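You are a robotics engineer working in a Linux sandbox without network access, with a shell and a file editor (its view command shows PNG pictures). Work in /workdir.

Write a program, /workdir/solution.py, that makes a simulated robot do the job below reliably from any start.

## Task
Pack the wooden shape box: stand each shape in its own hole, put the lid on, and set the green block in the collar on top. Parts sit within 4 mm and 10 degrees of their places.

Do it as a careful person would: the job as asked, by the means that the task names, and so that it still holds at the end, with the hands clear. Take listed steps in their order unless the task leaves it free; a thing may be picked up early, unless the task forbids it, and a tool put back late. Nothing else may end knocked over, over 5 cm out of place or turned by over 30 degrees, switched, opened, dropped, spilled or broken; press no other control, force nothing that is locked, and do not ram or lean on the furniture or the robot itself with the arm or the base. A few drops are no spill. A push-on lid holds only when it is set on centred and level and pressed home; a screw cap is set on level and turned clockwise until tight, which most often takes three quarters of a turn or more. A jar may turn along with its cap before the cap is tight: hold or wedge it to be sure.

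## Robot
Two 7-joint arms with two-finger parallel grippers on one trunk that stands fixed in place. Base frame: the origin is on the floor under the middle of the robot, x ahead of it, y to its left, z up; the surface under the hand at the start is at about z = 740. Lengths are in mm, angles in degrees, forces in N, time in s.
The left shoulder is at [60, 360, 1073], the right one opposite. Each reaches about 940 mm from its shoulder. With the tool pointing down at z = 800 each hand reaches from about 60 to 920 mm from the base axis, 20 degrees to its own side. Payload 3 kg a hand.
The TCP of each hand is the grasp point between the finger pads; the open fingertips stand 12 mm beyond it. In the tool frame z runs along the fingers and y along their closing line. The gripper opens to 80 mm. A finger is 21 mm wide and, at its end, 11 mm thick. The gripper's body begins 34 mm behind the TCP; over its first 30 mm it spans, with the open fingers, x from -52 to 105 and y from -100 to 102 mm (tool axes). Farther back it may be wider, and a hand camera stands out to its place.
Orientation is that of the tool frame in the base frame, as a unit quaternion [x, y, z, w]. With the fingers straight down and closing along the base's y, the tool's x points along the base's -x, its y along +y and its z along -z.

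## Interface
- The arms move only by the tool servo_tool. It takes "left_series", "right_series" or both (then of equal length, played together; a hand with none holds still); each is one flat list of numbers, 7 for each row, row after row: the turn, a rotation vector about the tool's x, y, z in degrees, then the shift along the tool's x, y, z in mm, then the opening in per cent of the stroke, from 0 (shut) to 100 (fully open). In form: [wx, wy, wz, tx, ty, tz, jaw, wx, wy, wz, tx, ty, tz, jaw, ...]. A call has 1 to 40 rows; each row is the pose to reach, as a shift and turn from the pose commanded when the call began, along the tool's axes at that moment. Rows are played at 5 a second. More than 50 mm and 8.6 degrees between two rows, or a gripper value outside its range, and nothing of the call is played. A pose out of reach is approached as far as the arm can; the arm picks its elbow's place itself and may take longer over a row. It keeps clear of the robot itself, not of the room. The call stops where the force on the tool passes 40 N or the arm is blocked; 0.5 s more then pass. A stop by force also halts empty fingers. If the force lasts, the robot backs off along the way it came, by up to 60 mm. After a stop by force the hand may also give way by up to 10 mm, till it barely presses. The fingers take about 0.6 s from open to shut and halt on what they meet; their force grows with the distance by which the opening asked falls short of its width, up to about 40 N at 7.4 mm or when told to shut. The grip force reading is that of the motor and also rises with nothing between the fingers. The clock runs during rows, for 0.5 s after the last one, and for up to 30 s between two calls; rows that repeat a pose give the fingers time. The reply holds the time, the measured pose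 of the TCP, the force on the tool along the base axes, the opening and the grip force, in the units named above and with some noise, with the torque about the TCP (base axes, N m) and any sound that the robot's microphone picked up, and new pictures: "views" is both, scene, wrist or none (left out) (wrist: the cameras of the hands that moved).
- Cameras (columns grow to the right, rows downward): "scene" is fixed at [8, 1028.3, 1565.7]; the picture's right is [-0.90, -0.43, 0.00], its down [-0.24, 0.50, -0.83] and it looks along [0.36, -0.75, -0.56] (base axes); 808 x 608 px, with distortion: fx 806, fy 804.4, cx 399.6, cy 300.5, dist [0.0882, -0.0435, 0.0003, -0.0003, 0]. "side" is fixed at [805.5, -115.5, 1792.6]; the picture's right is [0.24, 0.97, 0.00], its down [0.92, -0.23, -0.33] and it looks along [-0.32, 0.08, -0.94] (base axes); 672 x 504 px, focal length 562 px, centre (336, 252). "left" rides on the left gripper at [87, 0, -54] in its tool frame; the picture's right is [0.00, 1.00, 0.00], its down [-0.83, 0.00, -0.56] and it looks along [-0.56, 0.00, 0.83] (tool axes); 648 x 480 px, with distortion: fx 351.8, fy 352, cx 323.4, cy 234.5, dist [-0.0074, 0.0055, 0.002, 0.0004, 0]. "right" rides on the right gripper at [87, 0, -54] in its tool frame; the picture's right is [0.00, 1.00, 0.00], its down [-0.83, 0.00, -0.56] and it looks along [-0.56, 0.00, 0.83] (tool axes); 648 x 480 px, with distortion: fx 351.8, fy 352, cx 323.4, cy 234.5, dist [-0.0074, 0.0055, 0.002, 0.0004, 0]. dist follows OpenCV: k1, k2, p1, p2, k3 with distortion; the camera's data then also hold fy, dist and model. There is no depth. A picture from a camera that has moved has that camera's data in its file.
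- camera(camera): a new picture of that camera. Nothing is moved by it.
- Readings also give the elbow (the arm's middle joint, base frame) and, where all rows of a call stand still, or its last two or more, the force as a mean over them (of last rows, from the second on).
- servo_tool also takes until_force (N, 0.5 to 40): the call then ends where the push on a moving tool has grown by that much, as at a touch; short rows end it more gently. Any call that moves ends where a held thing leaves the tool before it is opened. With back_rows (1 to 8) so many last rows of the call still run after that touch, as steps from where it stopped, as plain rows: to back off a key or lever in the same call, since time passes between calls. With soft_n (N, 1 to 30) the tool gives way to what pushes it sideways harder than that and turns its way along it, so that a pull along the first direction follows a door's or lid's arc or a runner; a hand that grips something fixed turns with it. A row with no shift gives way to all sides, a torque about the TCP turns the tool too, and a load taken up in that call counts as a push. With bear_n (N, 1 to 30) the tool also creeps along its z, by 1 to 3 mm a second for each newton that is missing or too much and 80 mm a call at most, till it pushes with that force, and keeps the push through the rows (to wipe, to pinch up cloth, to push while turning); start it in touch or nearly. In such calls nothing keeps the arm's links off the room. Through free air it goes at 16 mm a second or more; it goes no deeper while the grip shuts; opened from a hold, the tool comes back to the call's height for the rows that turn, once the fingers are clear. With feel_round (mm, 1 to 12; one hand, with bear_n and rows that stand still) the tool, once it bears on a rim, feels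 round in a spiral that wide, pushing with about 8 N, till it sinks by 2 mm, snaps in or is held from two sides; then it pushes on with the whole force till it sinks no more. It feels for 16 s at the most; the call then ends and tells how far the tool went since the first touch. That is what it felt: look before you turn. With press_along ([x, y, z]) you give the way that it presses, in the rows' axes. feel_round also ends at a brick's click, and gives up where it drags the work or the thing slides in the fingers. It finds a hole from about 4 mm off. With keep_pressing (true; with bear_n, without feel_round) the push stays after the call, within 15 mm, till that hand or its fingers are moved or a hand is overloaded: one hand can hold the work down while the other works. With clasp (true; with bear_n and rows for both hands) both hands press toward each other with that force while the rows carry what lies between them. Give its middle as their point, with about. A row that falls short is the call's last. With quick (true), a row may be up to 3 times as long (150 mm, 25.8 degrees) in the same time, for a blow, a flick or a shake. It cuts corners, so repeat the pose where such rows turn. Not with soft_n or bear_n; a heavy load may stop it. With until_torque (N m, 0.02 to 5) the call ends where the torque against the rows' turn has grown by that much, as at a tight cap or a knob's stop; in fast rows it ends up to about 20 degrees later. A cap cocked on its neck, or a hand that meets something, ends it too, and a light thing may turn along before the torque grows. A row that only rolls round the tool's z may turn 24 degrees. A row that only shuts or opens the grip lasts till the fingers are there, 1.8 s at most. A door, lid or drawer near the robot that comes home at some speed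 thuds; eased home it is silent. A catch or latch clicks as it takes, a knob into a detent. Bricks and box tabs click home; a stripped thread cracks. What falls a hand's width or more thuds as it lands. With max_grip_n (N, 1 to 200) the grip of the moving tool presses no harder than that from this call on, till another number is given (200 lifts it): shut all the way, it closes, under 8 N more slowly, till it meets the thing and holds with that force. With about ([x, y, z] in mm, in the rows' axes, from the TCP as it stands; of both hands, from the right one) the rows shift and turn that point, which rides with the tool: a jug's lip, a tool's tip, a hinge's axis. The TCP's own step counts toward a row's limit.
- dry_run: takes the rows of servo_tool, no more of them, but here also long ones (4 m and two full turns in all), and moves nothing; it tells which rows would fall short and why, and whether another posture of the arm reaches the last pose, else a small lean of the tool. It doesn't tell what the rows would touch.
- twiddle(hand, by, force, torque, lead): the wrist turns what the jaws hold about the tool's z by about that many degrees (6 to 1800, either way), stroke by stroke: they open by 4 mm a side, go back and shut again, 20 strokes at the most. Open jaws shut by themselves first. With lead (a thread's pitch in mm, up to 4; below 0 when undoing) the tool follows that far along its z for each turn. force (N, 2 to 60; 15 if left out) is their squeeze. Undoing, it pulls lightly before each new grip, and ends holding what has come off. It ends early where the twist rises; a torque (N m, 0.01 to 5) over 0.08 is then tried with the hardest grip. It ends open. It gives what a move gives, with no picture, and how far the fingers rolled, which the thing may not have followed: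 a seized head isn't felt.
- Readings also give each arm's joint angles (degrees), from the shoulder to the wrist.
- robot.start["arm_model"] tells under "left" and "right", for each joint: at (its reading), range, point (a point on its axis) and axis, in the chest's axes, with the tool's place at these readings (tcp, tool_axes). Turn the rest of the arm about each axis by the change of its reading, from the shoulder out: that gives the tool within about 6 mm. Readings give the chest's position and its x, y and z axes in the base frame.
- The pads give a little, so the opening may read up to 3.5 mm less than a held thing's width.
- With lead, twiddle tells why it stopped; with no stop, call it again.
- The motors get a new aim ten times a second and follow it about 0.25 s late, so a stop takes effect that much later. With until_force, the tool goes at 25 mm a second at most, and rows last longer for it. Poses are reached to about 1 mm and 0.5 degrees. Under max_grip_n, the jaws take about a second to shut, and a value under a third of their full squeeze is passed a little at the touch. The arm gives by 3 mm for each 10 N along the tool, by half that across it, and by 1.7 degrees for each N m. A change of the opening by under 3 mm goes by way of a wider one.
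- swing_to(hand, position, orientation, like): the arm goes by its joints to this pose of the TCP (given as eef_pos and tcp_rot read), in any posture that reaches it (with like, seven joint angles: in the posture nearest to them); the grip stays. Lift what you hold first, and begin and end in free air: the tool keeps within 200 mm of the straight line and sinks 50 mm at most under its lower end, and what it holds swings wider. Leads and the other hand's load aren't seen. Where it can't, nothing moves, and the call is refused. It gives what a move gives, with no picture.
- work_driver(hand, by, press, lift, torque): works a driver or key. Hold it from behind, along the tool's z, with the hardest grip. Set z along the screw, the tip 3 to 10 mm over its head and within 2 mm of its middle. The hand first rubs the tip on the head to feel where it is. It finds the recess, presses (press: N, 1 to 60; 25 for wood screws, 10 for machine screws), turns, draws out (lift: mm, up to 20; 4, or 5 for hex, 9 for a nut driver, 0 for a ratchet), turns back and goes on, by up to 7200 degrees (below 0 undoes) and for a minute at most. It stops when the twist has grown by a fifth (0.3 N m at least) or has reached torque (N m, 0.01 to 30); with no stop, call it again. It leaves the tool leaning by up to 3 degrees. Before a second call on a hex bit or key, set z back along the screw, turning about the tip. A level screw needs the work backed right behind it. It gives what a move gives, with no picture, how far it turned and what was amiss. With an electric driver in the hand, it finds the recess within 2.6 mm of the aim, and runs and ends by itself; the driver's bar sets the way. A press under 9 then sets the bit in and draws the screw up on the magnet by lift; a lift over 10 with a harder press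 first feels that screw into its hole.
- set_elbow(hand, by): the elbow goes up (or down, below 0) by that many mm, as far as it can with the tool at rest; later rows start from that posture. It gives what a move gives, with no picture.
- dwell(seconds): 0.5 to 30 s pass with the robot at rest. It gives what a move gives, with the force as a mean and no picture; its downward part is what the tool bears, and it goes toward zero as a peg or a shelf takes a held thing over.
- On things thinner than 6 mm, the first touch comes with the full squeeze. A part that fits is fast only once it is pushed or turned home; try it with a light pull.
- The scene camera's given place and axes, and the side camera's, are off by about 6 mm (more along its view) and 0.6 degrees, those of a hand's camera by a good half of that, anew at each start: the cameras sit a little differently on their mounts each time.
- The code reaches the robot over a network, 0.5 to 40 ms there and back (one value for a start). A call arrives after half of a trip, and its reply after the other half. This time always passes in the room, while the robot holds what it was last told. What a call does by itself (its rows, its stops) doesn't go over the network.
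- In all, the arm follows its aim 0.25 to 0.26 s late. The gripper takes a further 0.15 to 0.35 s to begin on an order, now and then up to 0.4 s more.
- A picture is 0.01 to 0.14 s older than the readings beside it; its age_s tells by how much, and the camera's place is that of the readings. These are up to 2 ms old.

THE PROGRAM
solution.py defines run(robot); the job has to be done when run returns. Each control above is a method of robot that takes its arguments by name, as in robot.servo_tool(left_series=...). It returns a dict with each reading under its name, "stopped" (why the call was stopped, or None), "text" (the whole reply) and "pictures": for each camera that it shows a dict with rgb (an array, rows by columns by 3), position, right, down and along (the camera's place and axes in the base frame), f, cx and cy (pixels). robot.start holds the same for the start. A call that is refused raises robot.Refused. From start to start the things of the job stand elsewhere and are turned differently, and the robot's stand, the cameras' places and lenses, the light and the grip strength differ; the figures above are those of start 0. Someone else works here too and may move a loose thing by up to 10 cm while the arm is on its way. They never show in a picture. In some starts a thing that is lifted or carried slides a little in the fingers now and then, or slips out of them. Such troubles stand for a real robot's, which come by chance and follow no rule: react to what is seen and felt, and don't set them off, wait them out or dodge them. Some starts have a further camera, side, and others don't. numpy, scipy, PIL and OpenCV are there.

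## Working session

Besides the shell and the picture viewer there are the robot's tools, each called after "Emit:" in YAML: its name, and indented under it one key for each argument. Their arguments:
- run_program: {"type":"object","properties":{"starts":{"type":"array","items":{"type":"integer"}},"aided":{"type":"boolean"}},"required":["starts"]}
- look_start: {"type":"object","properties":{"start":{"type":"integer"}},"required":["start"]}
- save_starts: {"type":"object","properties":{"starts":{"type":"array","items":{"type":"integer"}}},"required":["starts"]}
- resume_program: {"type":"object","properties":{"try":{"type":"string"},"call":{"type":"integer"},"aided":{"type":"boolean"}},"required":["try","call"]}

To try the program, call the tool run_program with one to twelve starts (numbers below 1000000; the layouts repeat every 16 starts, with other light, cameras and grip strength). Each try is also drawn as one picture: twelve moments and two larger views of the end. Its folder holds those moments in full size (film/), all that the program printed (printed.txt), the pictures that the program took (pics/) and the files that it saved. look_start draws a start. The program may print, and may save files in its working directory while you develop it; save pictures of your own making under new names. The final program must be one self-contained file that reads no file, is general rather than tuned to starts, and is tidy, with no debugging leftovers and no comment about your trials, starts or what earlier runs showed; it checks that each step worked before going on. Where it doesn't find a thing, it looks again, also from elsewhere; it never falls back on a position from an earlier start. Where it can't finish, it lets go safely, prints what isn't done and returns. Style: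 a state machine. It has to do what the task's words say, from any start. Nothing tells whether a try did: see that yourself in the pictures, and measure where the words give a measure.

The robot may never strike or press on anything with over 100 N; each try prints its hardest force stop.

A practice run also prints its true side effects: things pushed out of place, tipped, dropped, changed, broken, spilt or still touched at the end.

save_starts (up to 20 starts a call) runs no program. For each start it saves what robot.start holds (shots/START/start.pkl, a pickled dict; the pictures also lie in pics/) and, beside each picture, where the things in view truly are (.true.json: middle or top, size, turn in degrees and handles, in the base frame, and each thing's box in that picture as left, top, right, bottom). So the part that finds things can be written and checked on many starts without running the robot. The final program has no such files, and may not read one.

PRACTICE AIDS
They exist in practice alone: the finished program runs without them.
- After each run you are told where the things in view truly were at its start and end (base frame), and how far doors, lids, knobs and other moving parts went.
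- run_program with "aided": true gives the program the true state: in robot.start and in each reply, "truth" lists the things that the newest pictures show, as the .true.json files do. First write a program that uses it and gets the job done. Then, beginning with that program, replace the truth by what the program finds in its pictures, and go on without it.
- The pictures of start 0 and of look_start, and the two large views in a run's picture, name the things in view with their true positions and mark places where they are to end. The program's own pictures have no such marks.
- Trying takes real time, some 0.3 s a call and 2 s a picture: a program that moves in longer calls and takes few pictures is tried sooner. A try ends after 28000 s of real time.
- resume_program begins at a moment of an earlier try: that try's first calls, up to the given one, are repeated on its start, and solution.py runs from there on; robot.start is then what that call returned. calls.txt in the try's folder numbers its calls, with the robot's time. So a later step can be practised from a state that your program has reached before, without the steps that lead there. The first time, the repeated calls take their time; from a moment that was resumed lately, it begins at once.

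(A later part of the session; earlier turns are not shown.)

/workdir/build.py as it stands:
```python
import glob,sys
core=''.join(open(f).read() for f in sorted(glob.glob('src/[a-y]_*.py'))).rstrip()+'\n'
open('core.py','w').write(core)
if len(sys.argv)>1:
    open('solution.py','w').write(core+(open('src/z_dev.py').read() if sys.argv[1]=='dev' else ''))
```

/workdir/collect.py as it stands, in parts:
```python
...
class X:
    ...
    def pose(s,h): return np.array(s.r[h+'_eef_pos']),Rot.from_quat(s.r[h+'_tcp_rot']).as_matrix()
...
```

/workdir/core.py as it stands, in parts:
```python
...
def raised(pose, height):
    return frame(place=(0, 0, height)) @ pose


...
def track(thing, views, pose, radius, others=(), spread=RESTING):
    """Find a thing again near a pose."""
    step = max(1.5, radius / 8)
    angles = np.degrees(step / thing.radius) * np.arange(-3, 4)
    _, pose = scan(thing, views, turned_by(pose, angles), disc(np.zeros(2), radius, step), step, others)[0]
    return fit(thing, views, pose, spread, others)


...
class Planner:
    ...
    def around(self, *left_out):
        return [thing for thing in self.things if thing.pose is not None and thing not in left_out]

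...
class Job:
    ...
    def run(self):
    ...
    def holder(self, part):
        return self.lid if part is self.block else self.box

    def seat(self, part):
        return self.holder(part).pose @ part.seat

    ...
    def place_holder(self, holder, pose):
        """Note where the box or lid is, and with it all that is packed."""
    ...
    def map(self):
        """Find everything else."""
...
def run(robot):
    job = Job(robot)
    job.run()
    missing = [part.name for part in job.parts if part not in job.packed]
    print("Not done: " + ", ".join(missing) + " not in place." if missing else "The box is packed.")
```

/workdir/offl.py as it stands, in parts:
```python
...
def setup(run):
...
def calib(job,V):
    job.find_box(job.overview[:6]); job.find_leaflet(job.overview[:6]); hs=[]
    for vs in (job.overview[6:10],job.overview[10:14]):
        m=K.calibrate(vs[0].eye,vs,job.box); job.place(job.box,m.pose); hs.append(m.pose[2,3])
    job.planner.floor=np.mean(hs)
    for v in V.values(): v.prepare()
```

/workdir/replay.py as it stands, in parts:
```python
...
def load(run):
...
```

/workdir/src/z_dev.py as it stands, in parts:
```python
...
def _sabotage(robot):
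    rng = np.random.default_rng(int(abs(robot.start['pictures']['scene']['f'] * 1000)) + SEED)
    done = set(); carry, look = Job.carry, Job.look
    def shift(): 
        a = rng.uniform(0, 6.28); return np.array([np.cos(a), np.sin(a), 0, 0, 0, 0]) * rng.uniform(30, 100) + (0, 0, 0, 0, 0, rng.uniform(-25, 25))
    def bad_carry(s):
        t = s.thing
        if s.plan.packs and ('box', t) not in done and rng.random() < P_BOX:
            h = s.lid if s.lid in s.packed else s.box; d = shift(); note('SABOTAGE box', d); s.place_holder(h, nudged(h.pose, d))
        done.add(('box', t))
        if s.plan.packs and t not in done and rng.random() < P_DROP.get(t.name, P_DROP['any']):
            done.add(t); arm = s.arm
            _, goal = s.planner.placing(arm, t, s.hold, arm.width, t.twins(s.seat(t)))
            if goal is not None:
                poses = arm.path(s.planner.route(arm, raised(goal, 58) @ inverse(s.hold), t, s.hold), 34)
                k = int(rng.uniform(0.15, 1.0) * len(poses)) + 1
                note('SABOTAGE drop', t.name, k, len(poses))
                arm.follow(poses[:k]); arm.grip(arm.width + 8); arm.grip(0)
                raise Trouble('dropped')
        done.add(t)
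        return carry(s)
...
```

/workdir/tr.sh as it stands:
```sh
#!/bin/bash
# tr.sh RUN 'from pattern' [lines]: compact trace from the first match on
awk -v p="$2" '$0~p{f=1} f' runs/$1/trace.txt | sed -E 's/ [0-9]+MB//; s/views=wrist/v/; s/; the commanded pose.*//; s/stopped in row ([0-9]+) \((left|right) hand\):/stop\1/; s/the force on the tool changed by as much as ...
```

```bash
cd /workdir && export OMP_NUM_THREADS=1; cat > t25.py <<'E'
from offl import *
from multiprocessing import Pool
L=pickle.load(open('layouts.pkl','rb'))
def one(run):
    n=int(run.split('start')[1]); job,V=setup(run); calib(job,V); true=job.box.pose.copy()
    job.lid.pose=L[n%16]['lid']; o=[]; last=None; st=None; names={p.name:p for p in job.parts}
    for l in open(run+'/trace.txt'):
        m=re.match(r'\s*#(\d+) .*wrist',l)
        if m: last=int(m.group(1))
        m=re.match(r'([A-Z_]+) (.*?) ?\d+s',l)
        if m: st,cur=m.groups()
        m=re.match(r'  seated (.*) True',l)
        if m: job.packed.add(names[m.group(1)])
        if 'holder True' in l and st in('CARRY','INSPECT','CONFIRM'):
            vs=[V[k] for k in sorted(V) if k<=last][-2 if st=='INSPECT' else -1:]
            job.box.pose=true.copy(); h=job.box
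            if job.lid in job.packed: h=job.lid; job.lid.pose=job.seat(job.lid)
            job.place_holder(h,h.pose); t=h.pose.copy()
            if st=='CARRY': names[cur].pose=K.raised(job.seat(names[cur]),58)
            h.contents=[b for b in job.blocks if b in job.packed and job.holder(b) is h]
            m=K.track(h,vs,t,4,job.around(job.box,*job.packed),K.HOLDER)
            o.append('%.2f/%d'%(m.support,m.points))
    print(run[-2:],*o,flush=True)
cv2.setNumThreads(1)
import glob
with Pool(2) as p: p.map(one,sorted(glob.glob('runs/01[01]*')),1)
E
timeout 570 python3 t25.py
```

```text
37 0.99/151 1.00/154 1.00/181 0.94/130 1.00/161 1.00/116 0.78/63 1.00/70 1.00/226 0.94/152
38 0.99/154 1.00/225 0.92/134 0.97/158 0.91/140 1.00/112 0.83/93 0.72/79 1.00/226 0.94/157
42 1.00/213 1.00/178 0.99/175 1.00/146 1.00/102 0.99/83 0.99/92 0.94/79 0.96/222 0.92/156
43 1.00/213 1.00/241 1.00/156 1.00/226 1.00/146 0.93/130 0.98/93 0.94/105 1.00/219 0.99/155
47 0.98/220 1.00/186 1.00/143 1.00/159 1.00/99 1.00/101 1.00/89 0.97/62 0.99/215 0.81/147
49 0.98/227 0.98/190 1.00/144 1.00/119 0.95/150 1.00/58 0.97/106 1.00/65 1.00/223 0.97/224 0.86/148
50 0.99/161 0.99/184 0.99/150 1.00/142 1.00/119 0.98/124 0.98/58 0.92/60 1.00/226 0.98/153
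55 1.00/204 1.00/242 0.98/143 1.00/143 1.00/179 1.00/152 1.00/88 0.80/60 1.00/213 0.96/164
56 0.99/163 1.00/234 0.98/177 1.00/139 0.97/100 0.99/102 0.99/88 0.83/59 1.00/227 0.93/147
57 0.99/284 1.00/182 1.00/208 0.95/142 1.00/143 1.00/142 0.78/63
60 1.00/212 1.00/231 1.00/151 0.99/139 1.00/181 1.00/121 1.00/56 0.92/90 1.00/219 0.99/140
61 0.99/158 0.99/184 1.00/113 1.00/157 0.99/108 1.00/93 1.00/58 0.79/97 0.97/226 0.96/148
62 1.00/233 1.00/148 0.94/160 1.00/177 1.00/164 1.00/103 0.95/99 1.00/65 1.00/222 0.95/148
```

```bash
cd /workdir && sed -i "s/^SEED, P_BOX.*/SEED, P_BOX, P_MOVE, P_DROP = 1, 0.08, 0.08, {'any': 0.6, 'lid': 0.7, 'green block': 0.9}/; s/rng.uniform(0.15, 1.0)/rng.uniform(0.3, 0.95)/; s/int(abs(robot.start\['pictures'\]\['scene'\]\['f'\] \* 1000))/int(abs(sum(robot.start['pictures']['scene']['position']) * 1000))/" src/z_dev.py && python3 build.py dev && cat > sm.sh <<'E'
#!/bin/bash
for r in "$@"; do echo "== $r"; ./tr.sh $r 'CHOOSE' 2000 | grep -E 'SABO|TROUBLE|located|False|DOUBT|ASIDE|SEEK|slanting|SET_DOWN|Error' | grep -vE 'seated .* False q 0.[0-3]|TROUBLE dropped' | sed -E 's/truth \([0-9]+,/T/; s/SABOTAGE/SAB/' | uniq | cut -c1-90 | tr '\n' ';' | sed 's/;SAB/\nSAB/g; s/  / /g'; echo; done
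E
chmod +x sm.sh
```

```text
(no output)
```

Emit:
run_program:
  starts: [71,72,76,78]
  aided: true

```text
start 71: the program ran to its end; ended at 877 s after 325 calls; force stops 0; side effects: none; picture: runs/014_start71/film.png
truly, at the start (base frame, mm): square shape middle [658.0, -276.0, 760.0], turned -101.0 degrees; oval shape middle [529.0, -71.0, 760.0], turned -77.0 degrees; hexagon shape middle [427.0, -118.0, 760.0], turned -144.0 degrees; rectangle shape middle [779.0, -127.0, 760.0], turned -147.0 degrees; diamond shape middle [408.0, 49.0, 760.0], turned 55.0 degrees; star shape middle [702.0, -191.0, 760.0], turned 69.0 degrees; parallelogram shape middle [620.0, -140.0, 760.0], turned -62.0 degrees; clover shape middle [635.0, -61.0, 760.0], turned 61.0 degrees; shape box lid middle [556.0, 389.0, 772.0], turned 70.0 degrees; top block middle [493.0, -265.0, 760.0], turned 122.0 degrees; shape box middle [595.0, 125.0, 764.0], turned -90.0 degrees; battery pack middle [710.0, -380.0, 749.0], turned -84.0 degrees; face plate middle [565.0, -465.0, 748.0], turned -89.0 degrees; tennis ball middle [804.0, -298.0, 777.0], turned 83.0 degrees; shape set leaflet middle [885.0, 212.0, 873.0], turned -94.0 degrees; odds dish middle [804.0, -298.0, 753.0], turned 83.0 degrees
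truly, at the end (base frame, mm): square shape middle [532.0, 189.0, 790.0], turned 110.0 degrees; oval shape middle [532.0, 126.0, 790.0], turned 3.0 degrees; hexagon shape middle [531.0, 60.0, 790.0], turned 30.0 degrees; rectangle shape middle [596.0, 190.0, 790.0], turned -91.0 degrees; diamond shape middle [595.0, 60.0, 790.0], turned 180.0 degrees; star shape middle [658.0, 191.0, 790.0], turned -18.0 degrees; parallelogram shape middle [659.0, 125.0, 790.0], turned -88.0 degrees; clover shape middle [658.0, 61.0, 790.0], turned 45.0 degrees; shape box lid middle [594.0, 126.0, 802.0], turned -90.0 degrees; top block middle [594.0, 126.0, 840.0], turned 45.0 degrees; face plate middle [565.0, -465.0, 748.0], turned -89.0 degrees; rumble motor middle [695.0, -455.0, 751.0], turned -90.0 degrees; rumble motor middle [695.0, -510.0, 751.0], turned -90.0 degrees; joystick module middle [700.0, -570.0, 758.0], turned -78.0 degrees; battery pack middle [710.0, -380.0, 749.0], turned -84.0 degrees
Trouble: dropped
The parallelogram slipped out of the fingers.
Trouble: dropped
The clover slipped out of the fingers.
Trouble: dropped
The rectangle slipped out of the fingers.
Trouble: dropped
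The diamond slipped out of the fingers.
Trouble: dropped
The hexagon slipped out of the fingers.
Trouble: dropped
The lid slipped out of the fingers.
Trouble: dropped
The green block slipped out of the fingers.
The box is packed.

start 72: the program ran to its end; ended at 1026 s after 366 calls; force stops 0; side effects: none; picture: runs/014_start72/film.png
truly, at the start (base frame, mm): square shape middle [451.0, -259.0, 760.0], turned -101.0 degrees; oval shape middle [398.0, 108.0, 760.0], turned 70.0 degrees; hexagon shape middle [653.0, -120.0, 760.0], turned 120.0 degrees; rectangle shape middle [669.0, -269.0, 760.0], turned -176.0 degrees; diamond shape middle [616.0, -282.0, 760.0], turned 94.0 degrees; star shape middle [736.0, -230.0, 760.0], turned 148.0 degrees; parallelogram shape middle [500.0, -265.0, 760.0], turned 91.0 degrees; clover shape middle [540.0, -94.0, 760.0], turned -34.0 degrees; shape box lid middle [464.0, 361.0, 772.0], turned -146.0 degrees; top block middle [623.0, -194.0, 760.0], turned -129.0 degrees; shape box middle [595.0, 75.0, 764.0], turned -90.0 degrees; shape set leaflet middle [899.0, 33.0, 873.0], turned -94.0 degrees; face plate middle [565.0, -515.0, 748.0], turned -89.0 degrees; battery pack middle [710.0, -430.0, 749.0], turned -84.0 degrees; rumble motor middle [695.0, -505.0, 751.0], turned -90.0 degrees; tennis ball middle [839.0, -331.0, 777.0], turned 113.0 degrees
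truly, at the end (base frame, mm): square shape middle [532.0, 139.0, 790.0], turned -160.0 degrees; oval shape middle [531.0, 76.0, 790.0], turned 1.0 degrees; hexagon shape middle [530.0, 12.0, 790.0], turned -150.0 degrees; rectangle shape middle [596.0, 139.0, 790.0], turned -90.0 degrees; diamond shape middle [596.0, 12.0, 790.0], turned 180.0 degrees; star shape middle [661.0, 140.0, 790.0], turned -90.0 degrees; parallelogram shape middle [660.0, 74.0, 790.0], turned 90.0 degrees; clover shape middle [659.0, 11.0, 790.0], turned 45.0 degrees; shape box lid middle [595.0, 76.0, 802.0], turned -180.0 degrees; top block middle [595.0, 76.0, 840.0], turned 135.0 degrees; face plate middle [565.0, -515.0, 748.0], turned -89.0 degrees; rumble motor middle [695.0, -505.0, 751.0], turned -90.0 degrees; rumble motor middle [695.0, -560.0, 751.0], turned -90.0 degrees; battery pack middle [710.0, -430.0, 749.0], turned -84.0 degrees; joystick module middle [700.0, -620.0, 758.0], turned -78.0 degrees
Trouble: dropped
The star slipped out of the fingers.
Trouble: dropped
The parallelogram slipped out of the fingers.
Trouble: dropped
The clover slipped out of the fingers.
Trouble: dropped
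The diamond slipped out of the fingers.
Trouble: dropped
The hexagon slipped out of the fingers.
Trouble: dropped
The lid slipped out of the fingers.
Trouble: dropped
The green block slipped out of the fingers.
The box is packed.

start 76: the program ran to its end; ended at 664 s after 254 calls; force stops 0; side effects: none; picture: runs/014_start76/film.png
truly, at the start (base frame, mm): square shape middle [622.0, -131.0, 760.0], turned 148.0 degrees; oval shape middle [388.0, -273.0, 760.0], turned 33.0 degrees; hexagon shape middle [685.0, -392.0, 760.0], turned 116.0 degrees; rectangle shape middle [534.0, -216.0, 760.0], turned -96.0 degrees; diamond shape middle [614.0, -203.0, 760.0], turned 71.0 degrees; star shape middle [617.0, -274.0, 760.0], turned -27.0 degrees; parallelogram shape middle [735.0, -144.0, 760.0], turned -70.0 degrees; clover shape middle [566.0, -128.0, 760.0], turned -5.0 degrees; shape box lid middle [577.0, 341.0, 772.0], turned 70.0 degrees; top block middle [692.0, -293.0, 760.0], turned -147.0 degrees; shape set leaflet middle [902.0, 156.0, 873.0], turned -90.0 degrees; shape box middle [595.0, 25.0, 764.0], turned -90.0 degrees
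truly, at the end (base frame, mm): square shape middle [532.0, 88.0, 790.0], turned 110.0 degrees; oval shape middle [530.0, 25.0, 790.0], turned 4.0 degrees; hexagon shape middle [532.0, -38.0, 790.0], turned -91.0 degrees; rectangle shape middle [595.0, 88.0, 790.0], turned 90.0 degrees; diamond shape middle [595.0, -38.0, 790.0], turned -1.0 degrees; star shape middle [659.0, 90.0, 790.0], turned -18.0 degrees; parallelogram shape middle [659.0, 24.0, 790.0], turned -90.0 degrees; clover shape middle [660.0, -39.0, 790.0], turned -136.0 degrees; shape box lid middle [596.0, 26.0, 802.0], turned 0.0 degrees; top block middle [595.0, 27.0, 840.0], turned 0.0 degrees; face plate middle [565.0, -565.0, 748.0], turned -89.0 degrees; folded orange shorts middle [444.0, 761.0, 762.0], turned -89.0 degrees; folded orange shorts middle [449.0, 770.0, 747.0], turned -91.0 degrees; rumble motor middle [695.0, -555.0, 751.0], turned -90.0 degrees; battery pack middle [710.0, -480.0, 749.0], turned -84.0 degrees; rumble motor middle [695.0, -610.0, 751.0], turned -90.0 degrees
Trouble: dropped
The rectangle slipped out of the fingers.
Trouble: dropped
The diamond slipped out of the fingers.
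Trouble: dropped
The oval slipped out of the fingers.
Trouble: dropped
The hexagon slipped out of the fingers.
Trouble: dropped
The green block slipped out of the fingers.
The box is packed.

start 78: the program ran to its end; ended at 856 s after 310 calls; force stops 0; side effects: none; picture: runs/014_start78/film.png
truly, at the start (base frame, mm): square shape middle [688.0, 26.0, 760.0], turned -142.0 degrees; oval shape middle [531.0, -89.0, 760.0], turned 77.0 degrees; hexagon shape middle [446.0, -57.0, 760.0], turned -112.0 degrees; rectangle shape middle [664.0, -228.0, 760.0], turned -109.0 degrees; diamond shape middle [420.0, 51.0, 760.0], turned 69.0 degrees; star shape middle [484.0, 29.0, 760.0], turned -92.0 degrees; parallelogram shape middle [751.0, -14.0, 760.0], turned 62.0 degrees; clover shape middle [659.0, -86.0, 760.0], turned -115.0 degrees; shape box lid middle [407.0, 467.0, 772.0], turned 124.0 degrees; top block middle [755.0, -122.0, 760.0], turned -23.0 degrees; shape box middle [595.0, 175.0, 764.0], turned -90.0 degrees; shape set leaflet middle [899.0, 183.0, 873.0], turned -95.0 degrees
truly, at the end (base frame, mm): square shape middle [532.0, 239.0, 790.0], turned -70.0 degrees; oval shape middle [531.0, 175.0, 790.0], turned 0.0 degrees; hexagon shape middle [532.0, 111.0, 790.0], turned -30.0 degrees; rectangle shape middle [594.0, 240.0, 790.0], turned -90.0 degrees; diamond shape middle [594.0, 111.0, 790.0], turned -1.0 degrees; star shape middle [659.0, 237.0, 790.0], turned -163.0 degrees; parallelogram shape middle [659.0, 174.0, 790.0], turned -88.0 degrees; clover shape middle [660.0, 112.0, 790.0], turned 135.0 degrees; shape box lid middle [594.0, 175.0, 802.0], turned -90.0 degrees; top block middle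 [594.0, 175.0, 840.0], turned 46.0 degrees; face plate middle [565.0, -415.0, 748.0], turned -89.0 degrees; rumble motor middle [695.0, -460.0, 751.0], turned -90.0 degrees; console case middle [598.0, -715.0, 761.0], turned -90.0 degrees; joystick module middle [700.0, -520.0, 758.0], turned -78.0 degrees; rumble motor middle [695.0, -405.0, 751.0], turned -90.0 degrees
Trouble: dropped
The diamond slipped out of the fingers.
Trouble: dropped
The oval slipped out of the fingers.
Trouble: dropped
The hexagon slipped out of the fingers.
Trouble: dropped
The lid slipped out of the fingers.
Trouble: dropped
The green block slipped out of the fingers.
The box is packed.
```

```bash
cd /workdir && ./sm.sh 014_start71 014_start72 014_start76 014_start78; grep -h -E '^FINISH' runs/014*/trace.txt; grep -c feel_round runs/014*/trace.txt
```

```text
== 014_start71
SAB drop parallelogram 25 30; located True [665,142,803,178,90] T[665,142,803],177,90)
SAB drop clover 8 10; located True [659,61,789,-90,0] T[658,61,790],45,0)
SAB drop rectangle 7 20; located True [728,-37,760,49,0] T[728,-37,760],-131,0)
SAB drop diamond 5 15; located True [454,51,760,132,0] T[454,51,760],41,0)
SAB drop hexagon 13 16; located True [528,64,801,-165,61] T[528,65,801],-168,62);SET_DOWN hexagon 148s; holder False [590.63,123.75,740.46,-90.15,0.17];SET_DOWN parallelogram 165s
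SAB drop lid 21 30; holder False [594.94,125.09,739.64,-90.18,0.08]; slanting 0.89 1 [562.33,187.37,779.63,34.78,20.95]; located True [562,187,780,35,21] T[556,198,810],-54,21);SET_DOWN lid 217s
SAB drop green block 13 20; located True [470,-132,760,25,0] T[470,-132,760],25,0);
== 014_start72
SAB drop star 10 25; located True [709,-96,760,52,0] T[709,-97,760],-164,0)
SAB drop parallelogram 32 35; located True [654,105,803,-147,90] T[653,105,803],34,90)
SAB box [-28.6,51.64,0,0,0,-3.86]
SAB drop clover 8 13; located True [607,28,808,175,0] T[607,29,808],-50,0)
SAB drop diamond 12 20; located True [602,-73,760,64,0] T[601,-73,760],155,0); holder False [594.87,75.08,739.73,-90.06,0.15]
SAB drop hexagon 16 20; located True [516,38,806,49,90] T[516,39,806],-131,90);SET_DOWN parallelogram 196s;SET_DOWN parallelogram 213s;SET_DOWN parallelogram 224s;SET_DOWN hexagon 235s
SAB drop lid 16 24; holder False [594.88,74.85,739.98,-90.31,0.04]; slanting 0.9 1 [542.33,160.67,775.93,39.11,20.38]; located True [542,161,776,39,20] T[535,170,806],129,20);SET_DOWN lid 288s
SAB drop green block 6 14; located True [614,-108,760,3,0] T[614,-107,760],-131,0);
== 014_start76
SAB moved parallelogram [31.39,-14.28,0,0,0,-12.64]
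SAB box [-35.26,88.05,0,0,0,20.42]; holder False [559.3,113.13,739.23,-69.63,0.06];SEEK_BOX parallelogram 87s
SAB moved rectangle [32.74,68.84,0,0,0,-1.63]
SAB drop rectangle 23 36; located True [582,4,808,39,0] T[582,4,808],39,0)
SAB drop diamond 15 17; located True [595,-39,789,-90,0] T[595,-38,790],-1,0)
SAB drop oval 17 19; located True [531,25,790,-90,0] T[530,25,790],4,0)
SAB drop hexagon 10 31; located True [646,-302,760,35,0] T[646,-302,760],155,0)
SAB drop green block 14 28; located True [649,-141,760,13,0] T[649,-141,760],-78,0);
== 014_start78
SAB drop diamond 17 17; located True [595,111,790,-90,0] T[594,111,790],-1,0)
SAB drop oval 7 18; located True [530,4,760,140,0] T[530,4,760],50,0)
SAB box [31.8,10.46,0,0,0,-9.61]
SAB drop hexagon 6 14; located True [490,25,760,49,0] T[490,25,760],-132,0)
SAB box [44.39,46.05,0,0,0,-2.49];PUT_ASIDE parallelogram 121s;SET_DOWN parallelogram 121s
SAB box [-63.69,-66.17,0,0,0,1.51]
SAB drop lid 10 24; holder False [531.33,108.9,740.04,-88.38,0.37]; slanting 0.9 1 [463.87,317.96,775.63,81.31,20.31]; located True [464,318,776,81,20] T[453,320,806],81,20);SET_DOWN lid 182s
SAB box [-34.43,37.83,0,0,0,-17.73]
SAB drop green block 22 27; holder False [559.69,212.62,770.03,-107.15,0.17]; located False None T[600,175,847],92,49); holder False [559.69,212.62,770.03,-107.15,0.17]; located True [600,175,847,-3,49] T[600,175,847],92,49);SET_DOWN green block 240s;
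FINISH green block 232s 320MB
FINISH green block 302s 317MB
FINISH green block 152s 314MB
FINISH green block 246s 316MB
runs/014_start71/trace.txt:1
runs/014_start72/trace.txt:1
runs/014_start76/trace.txt:1
runs/014_start78/trace.txt:1
```

```bash
cd /workdir && ./tr.sh 014_start71 'SABOTAGE drop hexagon' 90 all | grep -E '^[A-Z]|holder|plan' | tr '\n' ';' | cut -c1-2200; echo; echo;  ./tr.sh 014_start72 'SABOTAGE drop hexagon' 120 | grep -E 'plan|thing|^GRASP|SET' | uniq | head -30
```

```text
SABOTAGE drop hexagon 13 16;RECOVER hexagon 130s;CHOOSE hexagon 130s;SEARCH hexagon 130s;  holder True [595.37,124.75,739.78,-90.17,0.09];CHOOSE hexagon 138s;  plan hexagon right TABLE 59.37 pick [528,64,815,150,28,0] put [427,-100,767,125,-33,0] w 38.07 51.07;LOOK hexagon 144s;  plan hexagon right TABLE 57.43 pick [528,65,815,150,28,0] put [427,-100,767,125,-33,0] w 38.07 51.07;GRASP hexagon 148s;CARRY hexagon 148s;SET_DOWN hexagon 148s;RELEASE hexagon 148s;CHOOSE hexagon 149s;  plan hexagon right packs 0.43 pick [420,-90,775,148,-0,-0] put [531,61,805,30,-0,0] w 33.18 46.18;LOOK hexagon 149s;  plan hexagon right packs 0.04 pick [420,-90,775,149,-0,-0] put [531,61,805,30,-0,0] w 33.18 46.18;GRASP hexagon 149s;CARRY hexagon 150s;  holder True [590.63,123.75,740.46,-90.15,0.17];INSERT hexagon 150s;  holder False [590.63,123.75,740.46,-90.15,0.17];RELEASE hexagon 157s;  holder True [591.12,123.68,741.99,-90.23,0.36];CHOOSE hexagon 157s;  plan parallelogram left TABLE 66.73 pick [665,152,816,87,51,0] put [433,-118,770,-173,-39,0] w 37.37 50.37;LOOK parallelogram 160s;  plan parallelogram left TABLE 62.51 pick [665,151,816,86,51,-0] put [432,-125,770,-203,-39,-0] w 37.37 50.37;GRASP parallelogram 163s;CARRY parallelogram 164s;SET_DOWN parallelogram 165s;RELEASE parallelogram 165s;


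  plan parallelogram right TABLE 4.13 pick [659,96,807,124,0,0] put [460,-120,759,180,-0,0] w 37.48 50.48
  thing True q 0.95 sup 0.95 n 60 [653.29,104.37,802.67,-146.51,90.06]
  plan parallelogram right TABLE 2.04 pick [659,96,807,123,0,0] put [460,-120,759,180,-0,0] w 37.48 50.48
GRASP parallelogram 194s
SET_DOWN parallelogram 196s
  thing True q 0.88 sup 0.88 n 60 [465.47,-118.02,754.75,-103.09,90]
  plan parallelogram right TABLE 0.71 pick [456,-116,755,167,0,0] put [440,-120,755,180,0,0] w 37.49 50.49
  thing True q 0.87 sup 0.87 n 60 [465.44,-117.97,754.75,-104.58,90]
  plan parallelogram right TABLE 2.03 pick [456,-115,759,165,0,0] put [440,-120,759,180,0,0] w 37.49 50.49
GRASP parallelogram 211s
SET_DOWN parallelogram 213s
  thing True q 0.88 sup 0.88 n 60 [450.08,-122.74,754.75,-91.92,90]
  plan parallelogram left TABLE 70.39 pick [433,-122,759,-182,44,0] put [454,-120,777,-173,-46,-0] w 37.49 50.49
  thing True q 0.85 sup 0.85 n 60 [449.95,-123,754.75,-91.65,90]
  plan parallelogram left TABLE 62.77 pick [433,-123,759,-182,44,0] put [454,-120,777,-173,-46,-0] w 37.49 50.49
GRASP parallelogram 222s
SET_DOWN parallelogram 224s
  thing True q 0.87 sup 0.87 n 39 [449.32,-120.93,759.84,-151.82,0]
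  plan parallelogram left packs 0.02 pick [449,-121,775,-152,0,0] put [659,75,805,-90,-0,-0] w 23.05 36.05
  thing True q 0.68 sup 0.68 n 60 [449.86,-121.29,759.84,-149.44,0]
  plan parallelogram left packs 0.05 pick [450,-121,775,-149,-0,0] put [659,75,805,-90,-0,-0] w 23.05 36.05
GRASP parallelogram 225s
  plan hexagon left TABLE 73.64 pick [528,28,819,-42,44,0] put [463,-122,777,-187,-46,0] w 37.92 50.92
  thing True q 0.84 sup 0.84 n 57 [515.73,38.58,805.75,48.23,89.7]
  plan hexagon left TABLE 69.64 pick [528,27,819,-42,51,0] put [463,-122,777,-187,-39,-0] w 37.92 50.92
GRASP hexagon 234s
SET_DOWN hexagon 235s
  thing True q 0.82 sup 0.82 n 60 [449.13,-121.7,759.84,-150.53,0]
  plan hexagon left packs 0.63 pick [449,-122,775,-151,-0,0] put [531,12,805,-30,0,-0] w 33.18 46.18
  thing True q 0.63 sup 0.63 n 60 [449.16,-121.23,759.84,-153.87,0]
```

```bash
cd /workdir && python3 - <<'E'
import pickle
log=pickle.load(open('runs/014_start71/rec.pkl','rb')); last=None
for i,(n,kw,r) in enumerate(log):
    if isinstance(r,dict):
        for x in r.get('truth') or []:
            if x['name']=='shape box' and (x['centre'],x['yaw'])!=last: last=(x['centre'],x['yaw']); print(i,last,end='; ')
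E
echo; ./tr.sh 014_start71 'SABOTAGE drop hexagon' 70 all | grep -A9 -m2 -E 'GRASP hexagon 148|INSERT hexagon 150' | cut -c1-110
```

```text
0 ([595.0, 125.0, 764.0], -90.0); 
GRASP hexagon 148s
  #186 r 506.8 [527.4,64.9,844.3] w 50.4 F [1.4,-0.3,0.3] v 
  #187 r 509.9 [526.9,65.1,815.8] w 50.4 F [-0.8,0.1,0] until_force=6 
  #188 r 511.4 [526.9,65,815.8] w 36.5 F [0.1,-0.8,-0.5] 
  #189 r 513.7 [527.2,65.9,900.7] w 36.4 F [0.7,0.3,-0.7] v 
  hold 0.95 moved [0.7,0.1,-0,1.6,0.1,1.5]
CARRY hexagon 148s
  #191 r 519 [427.1,-100.8,798] w 36.4 F [-0.4,1.2,-0.5] v 
  hold 0.88 moved [0,0,-0.1,0.3,-0,0]
SET_DOWN hexagon 148s
--
INSERT hexagon 150s
  #204 r 547.7 [527.1,59.8,830.9] w 32.5 F [0.2,-0.5,0.1] v 
  hold 0.94 moved [0,-0,-0,0,-0,0.1]
  holder False [590.63,123.75,740.46,-90.15,0.17]
  #205 r 555.8 [526.7,60.3,822.6] w 32.5 F [-0.2,0.6,-0.1] until_force=5 stop7 touch
  #206 r 557 [526.7,60.6,822.4] w 32.5 F [0.2,-0.4,-0.4] until_force=9 stop3 touch
  #207 r 567.1 [530.6,60.8,804.3] w 32.5 F [-0.4,0.5,0.4] bear_n=8 feel_round=4 stop3 it sank and bears again,
RELEASE hexagon 157s
  #208 r 568.8 [530.6,60.8,804.3] w 40.5 F [-0.2,0.2,-0.3] 
  #209 r 570.3 [530.7,61.3,828.6] w 40.5 F [-0.1,-0.2,-0.3] 
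```

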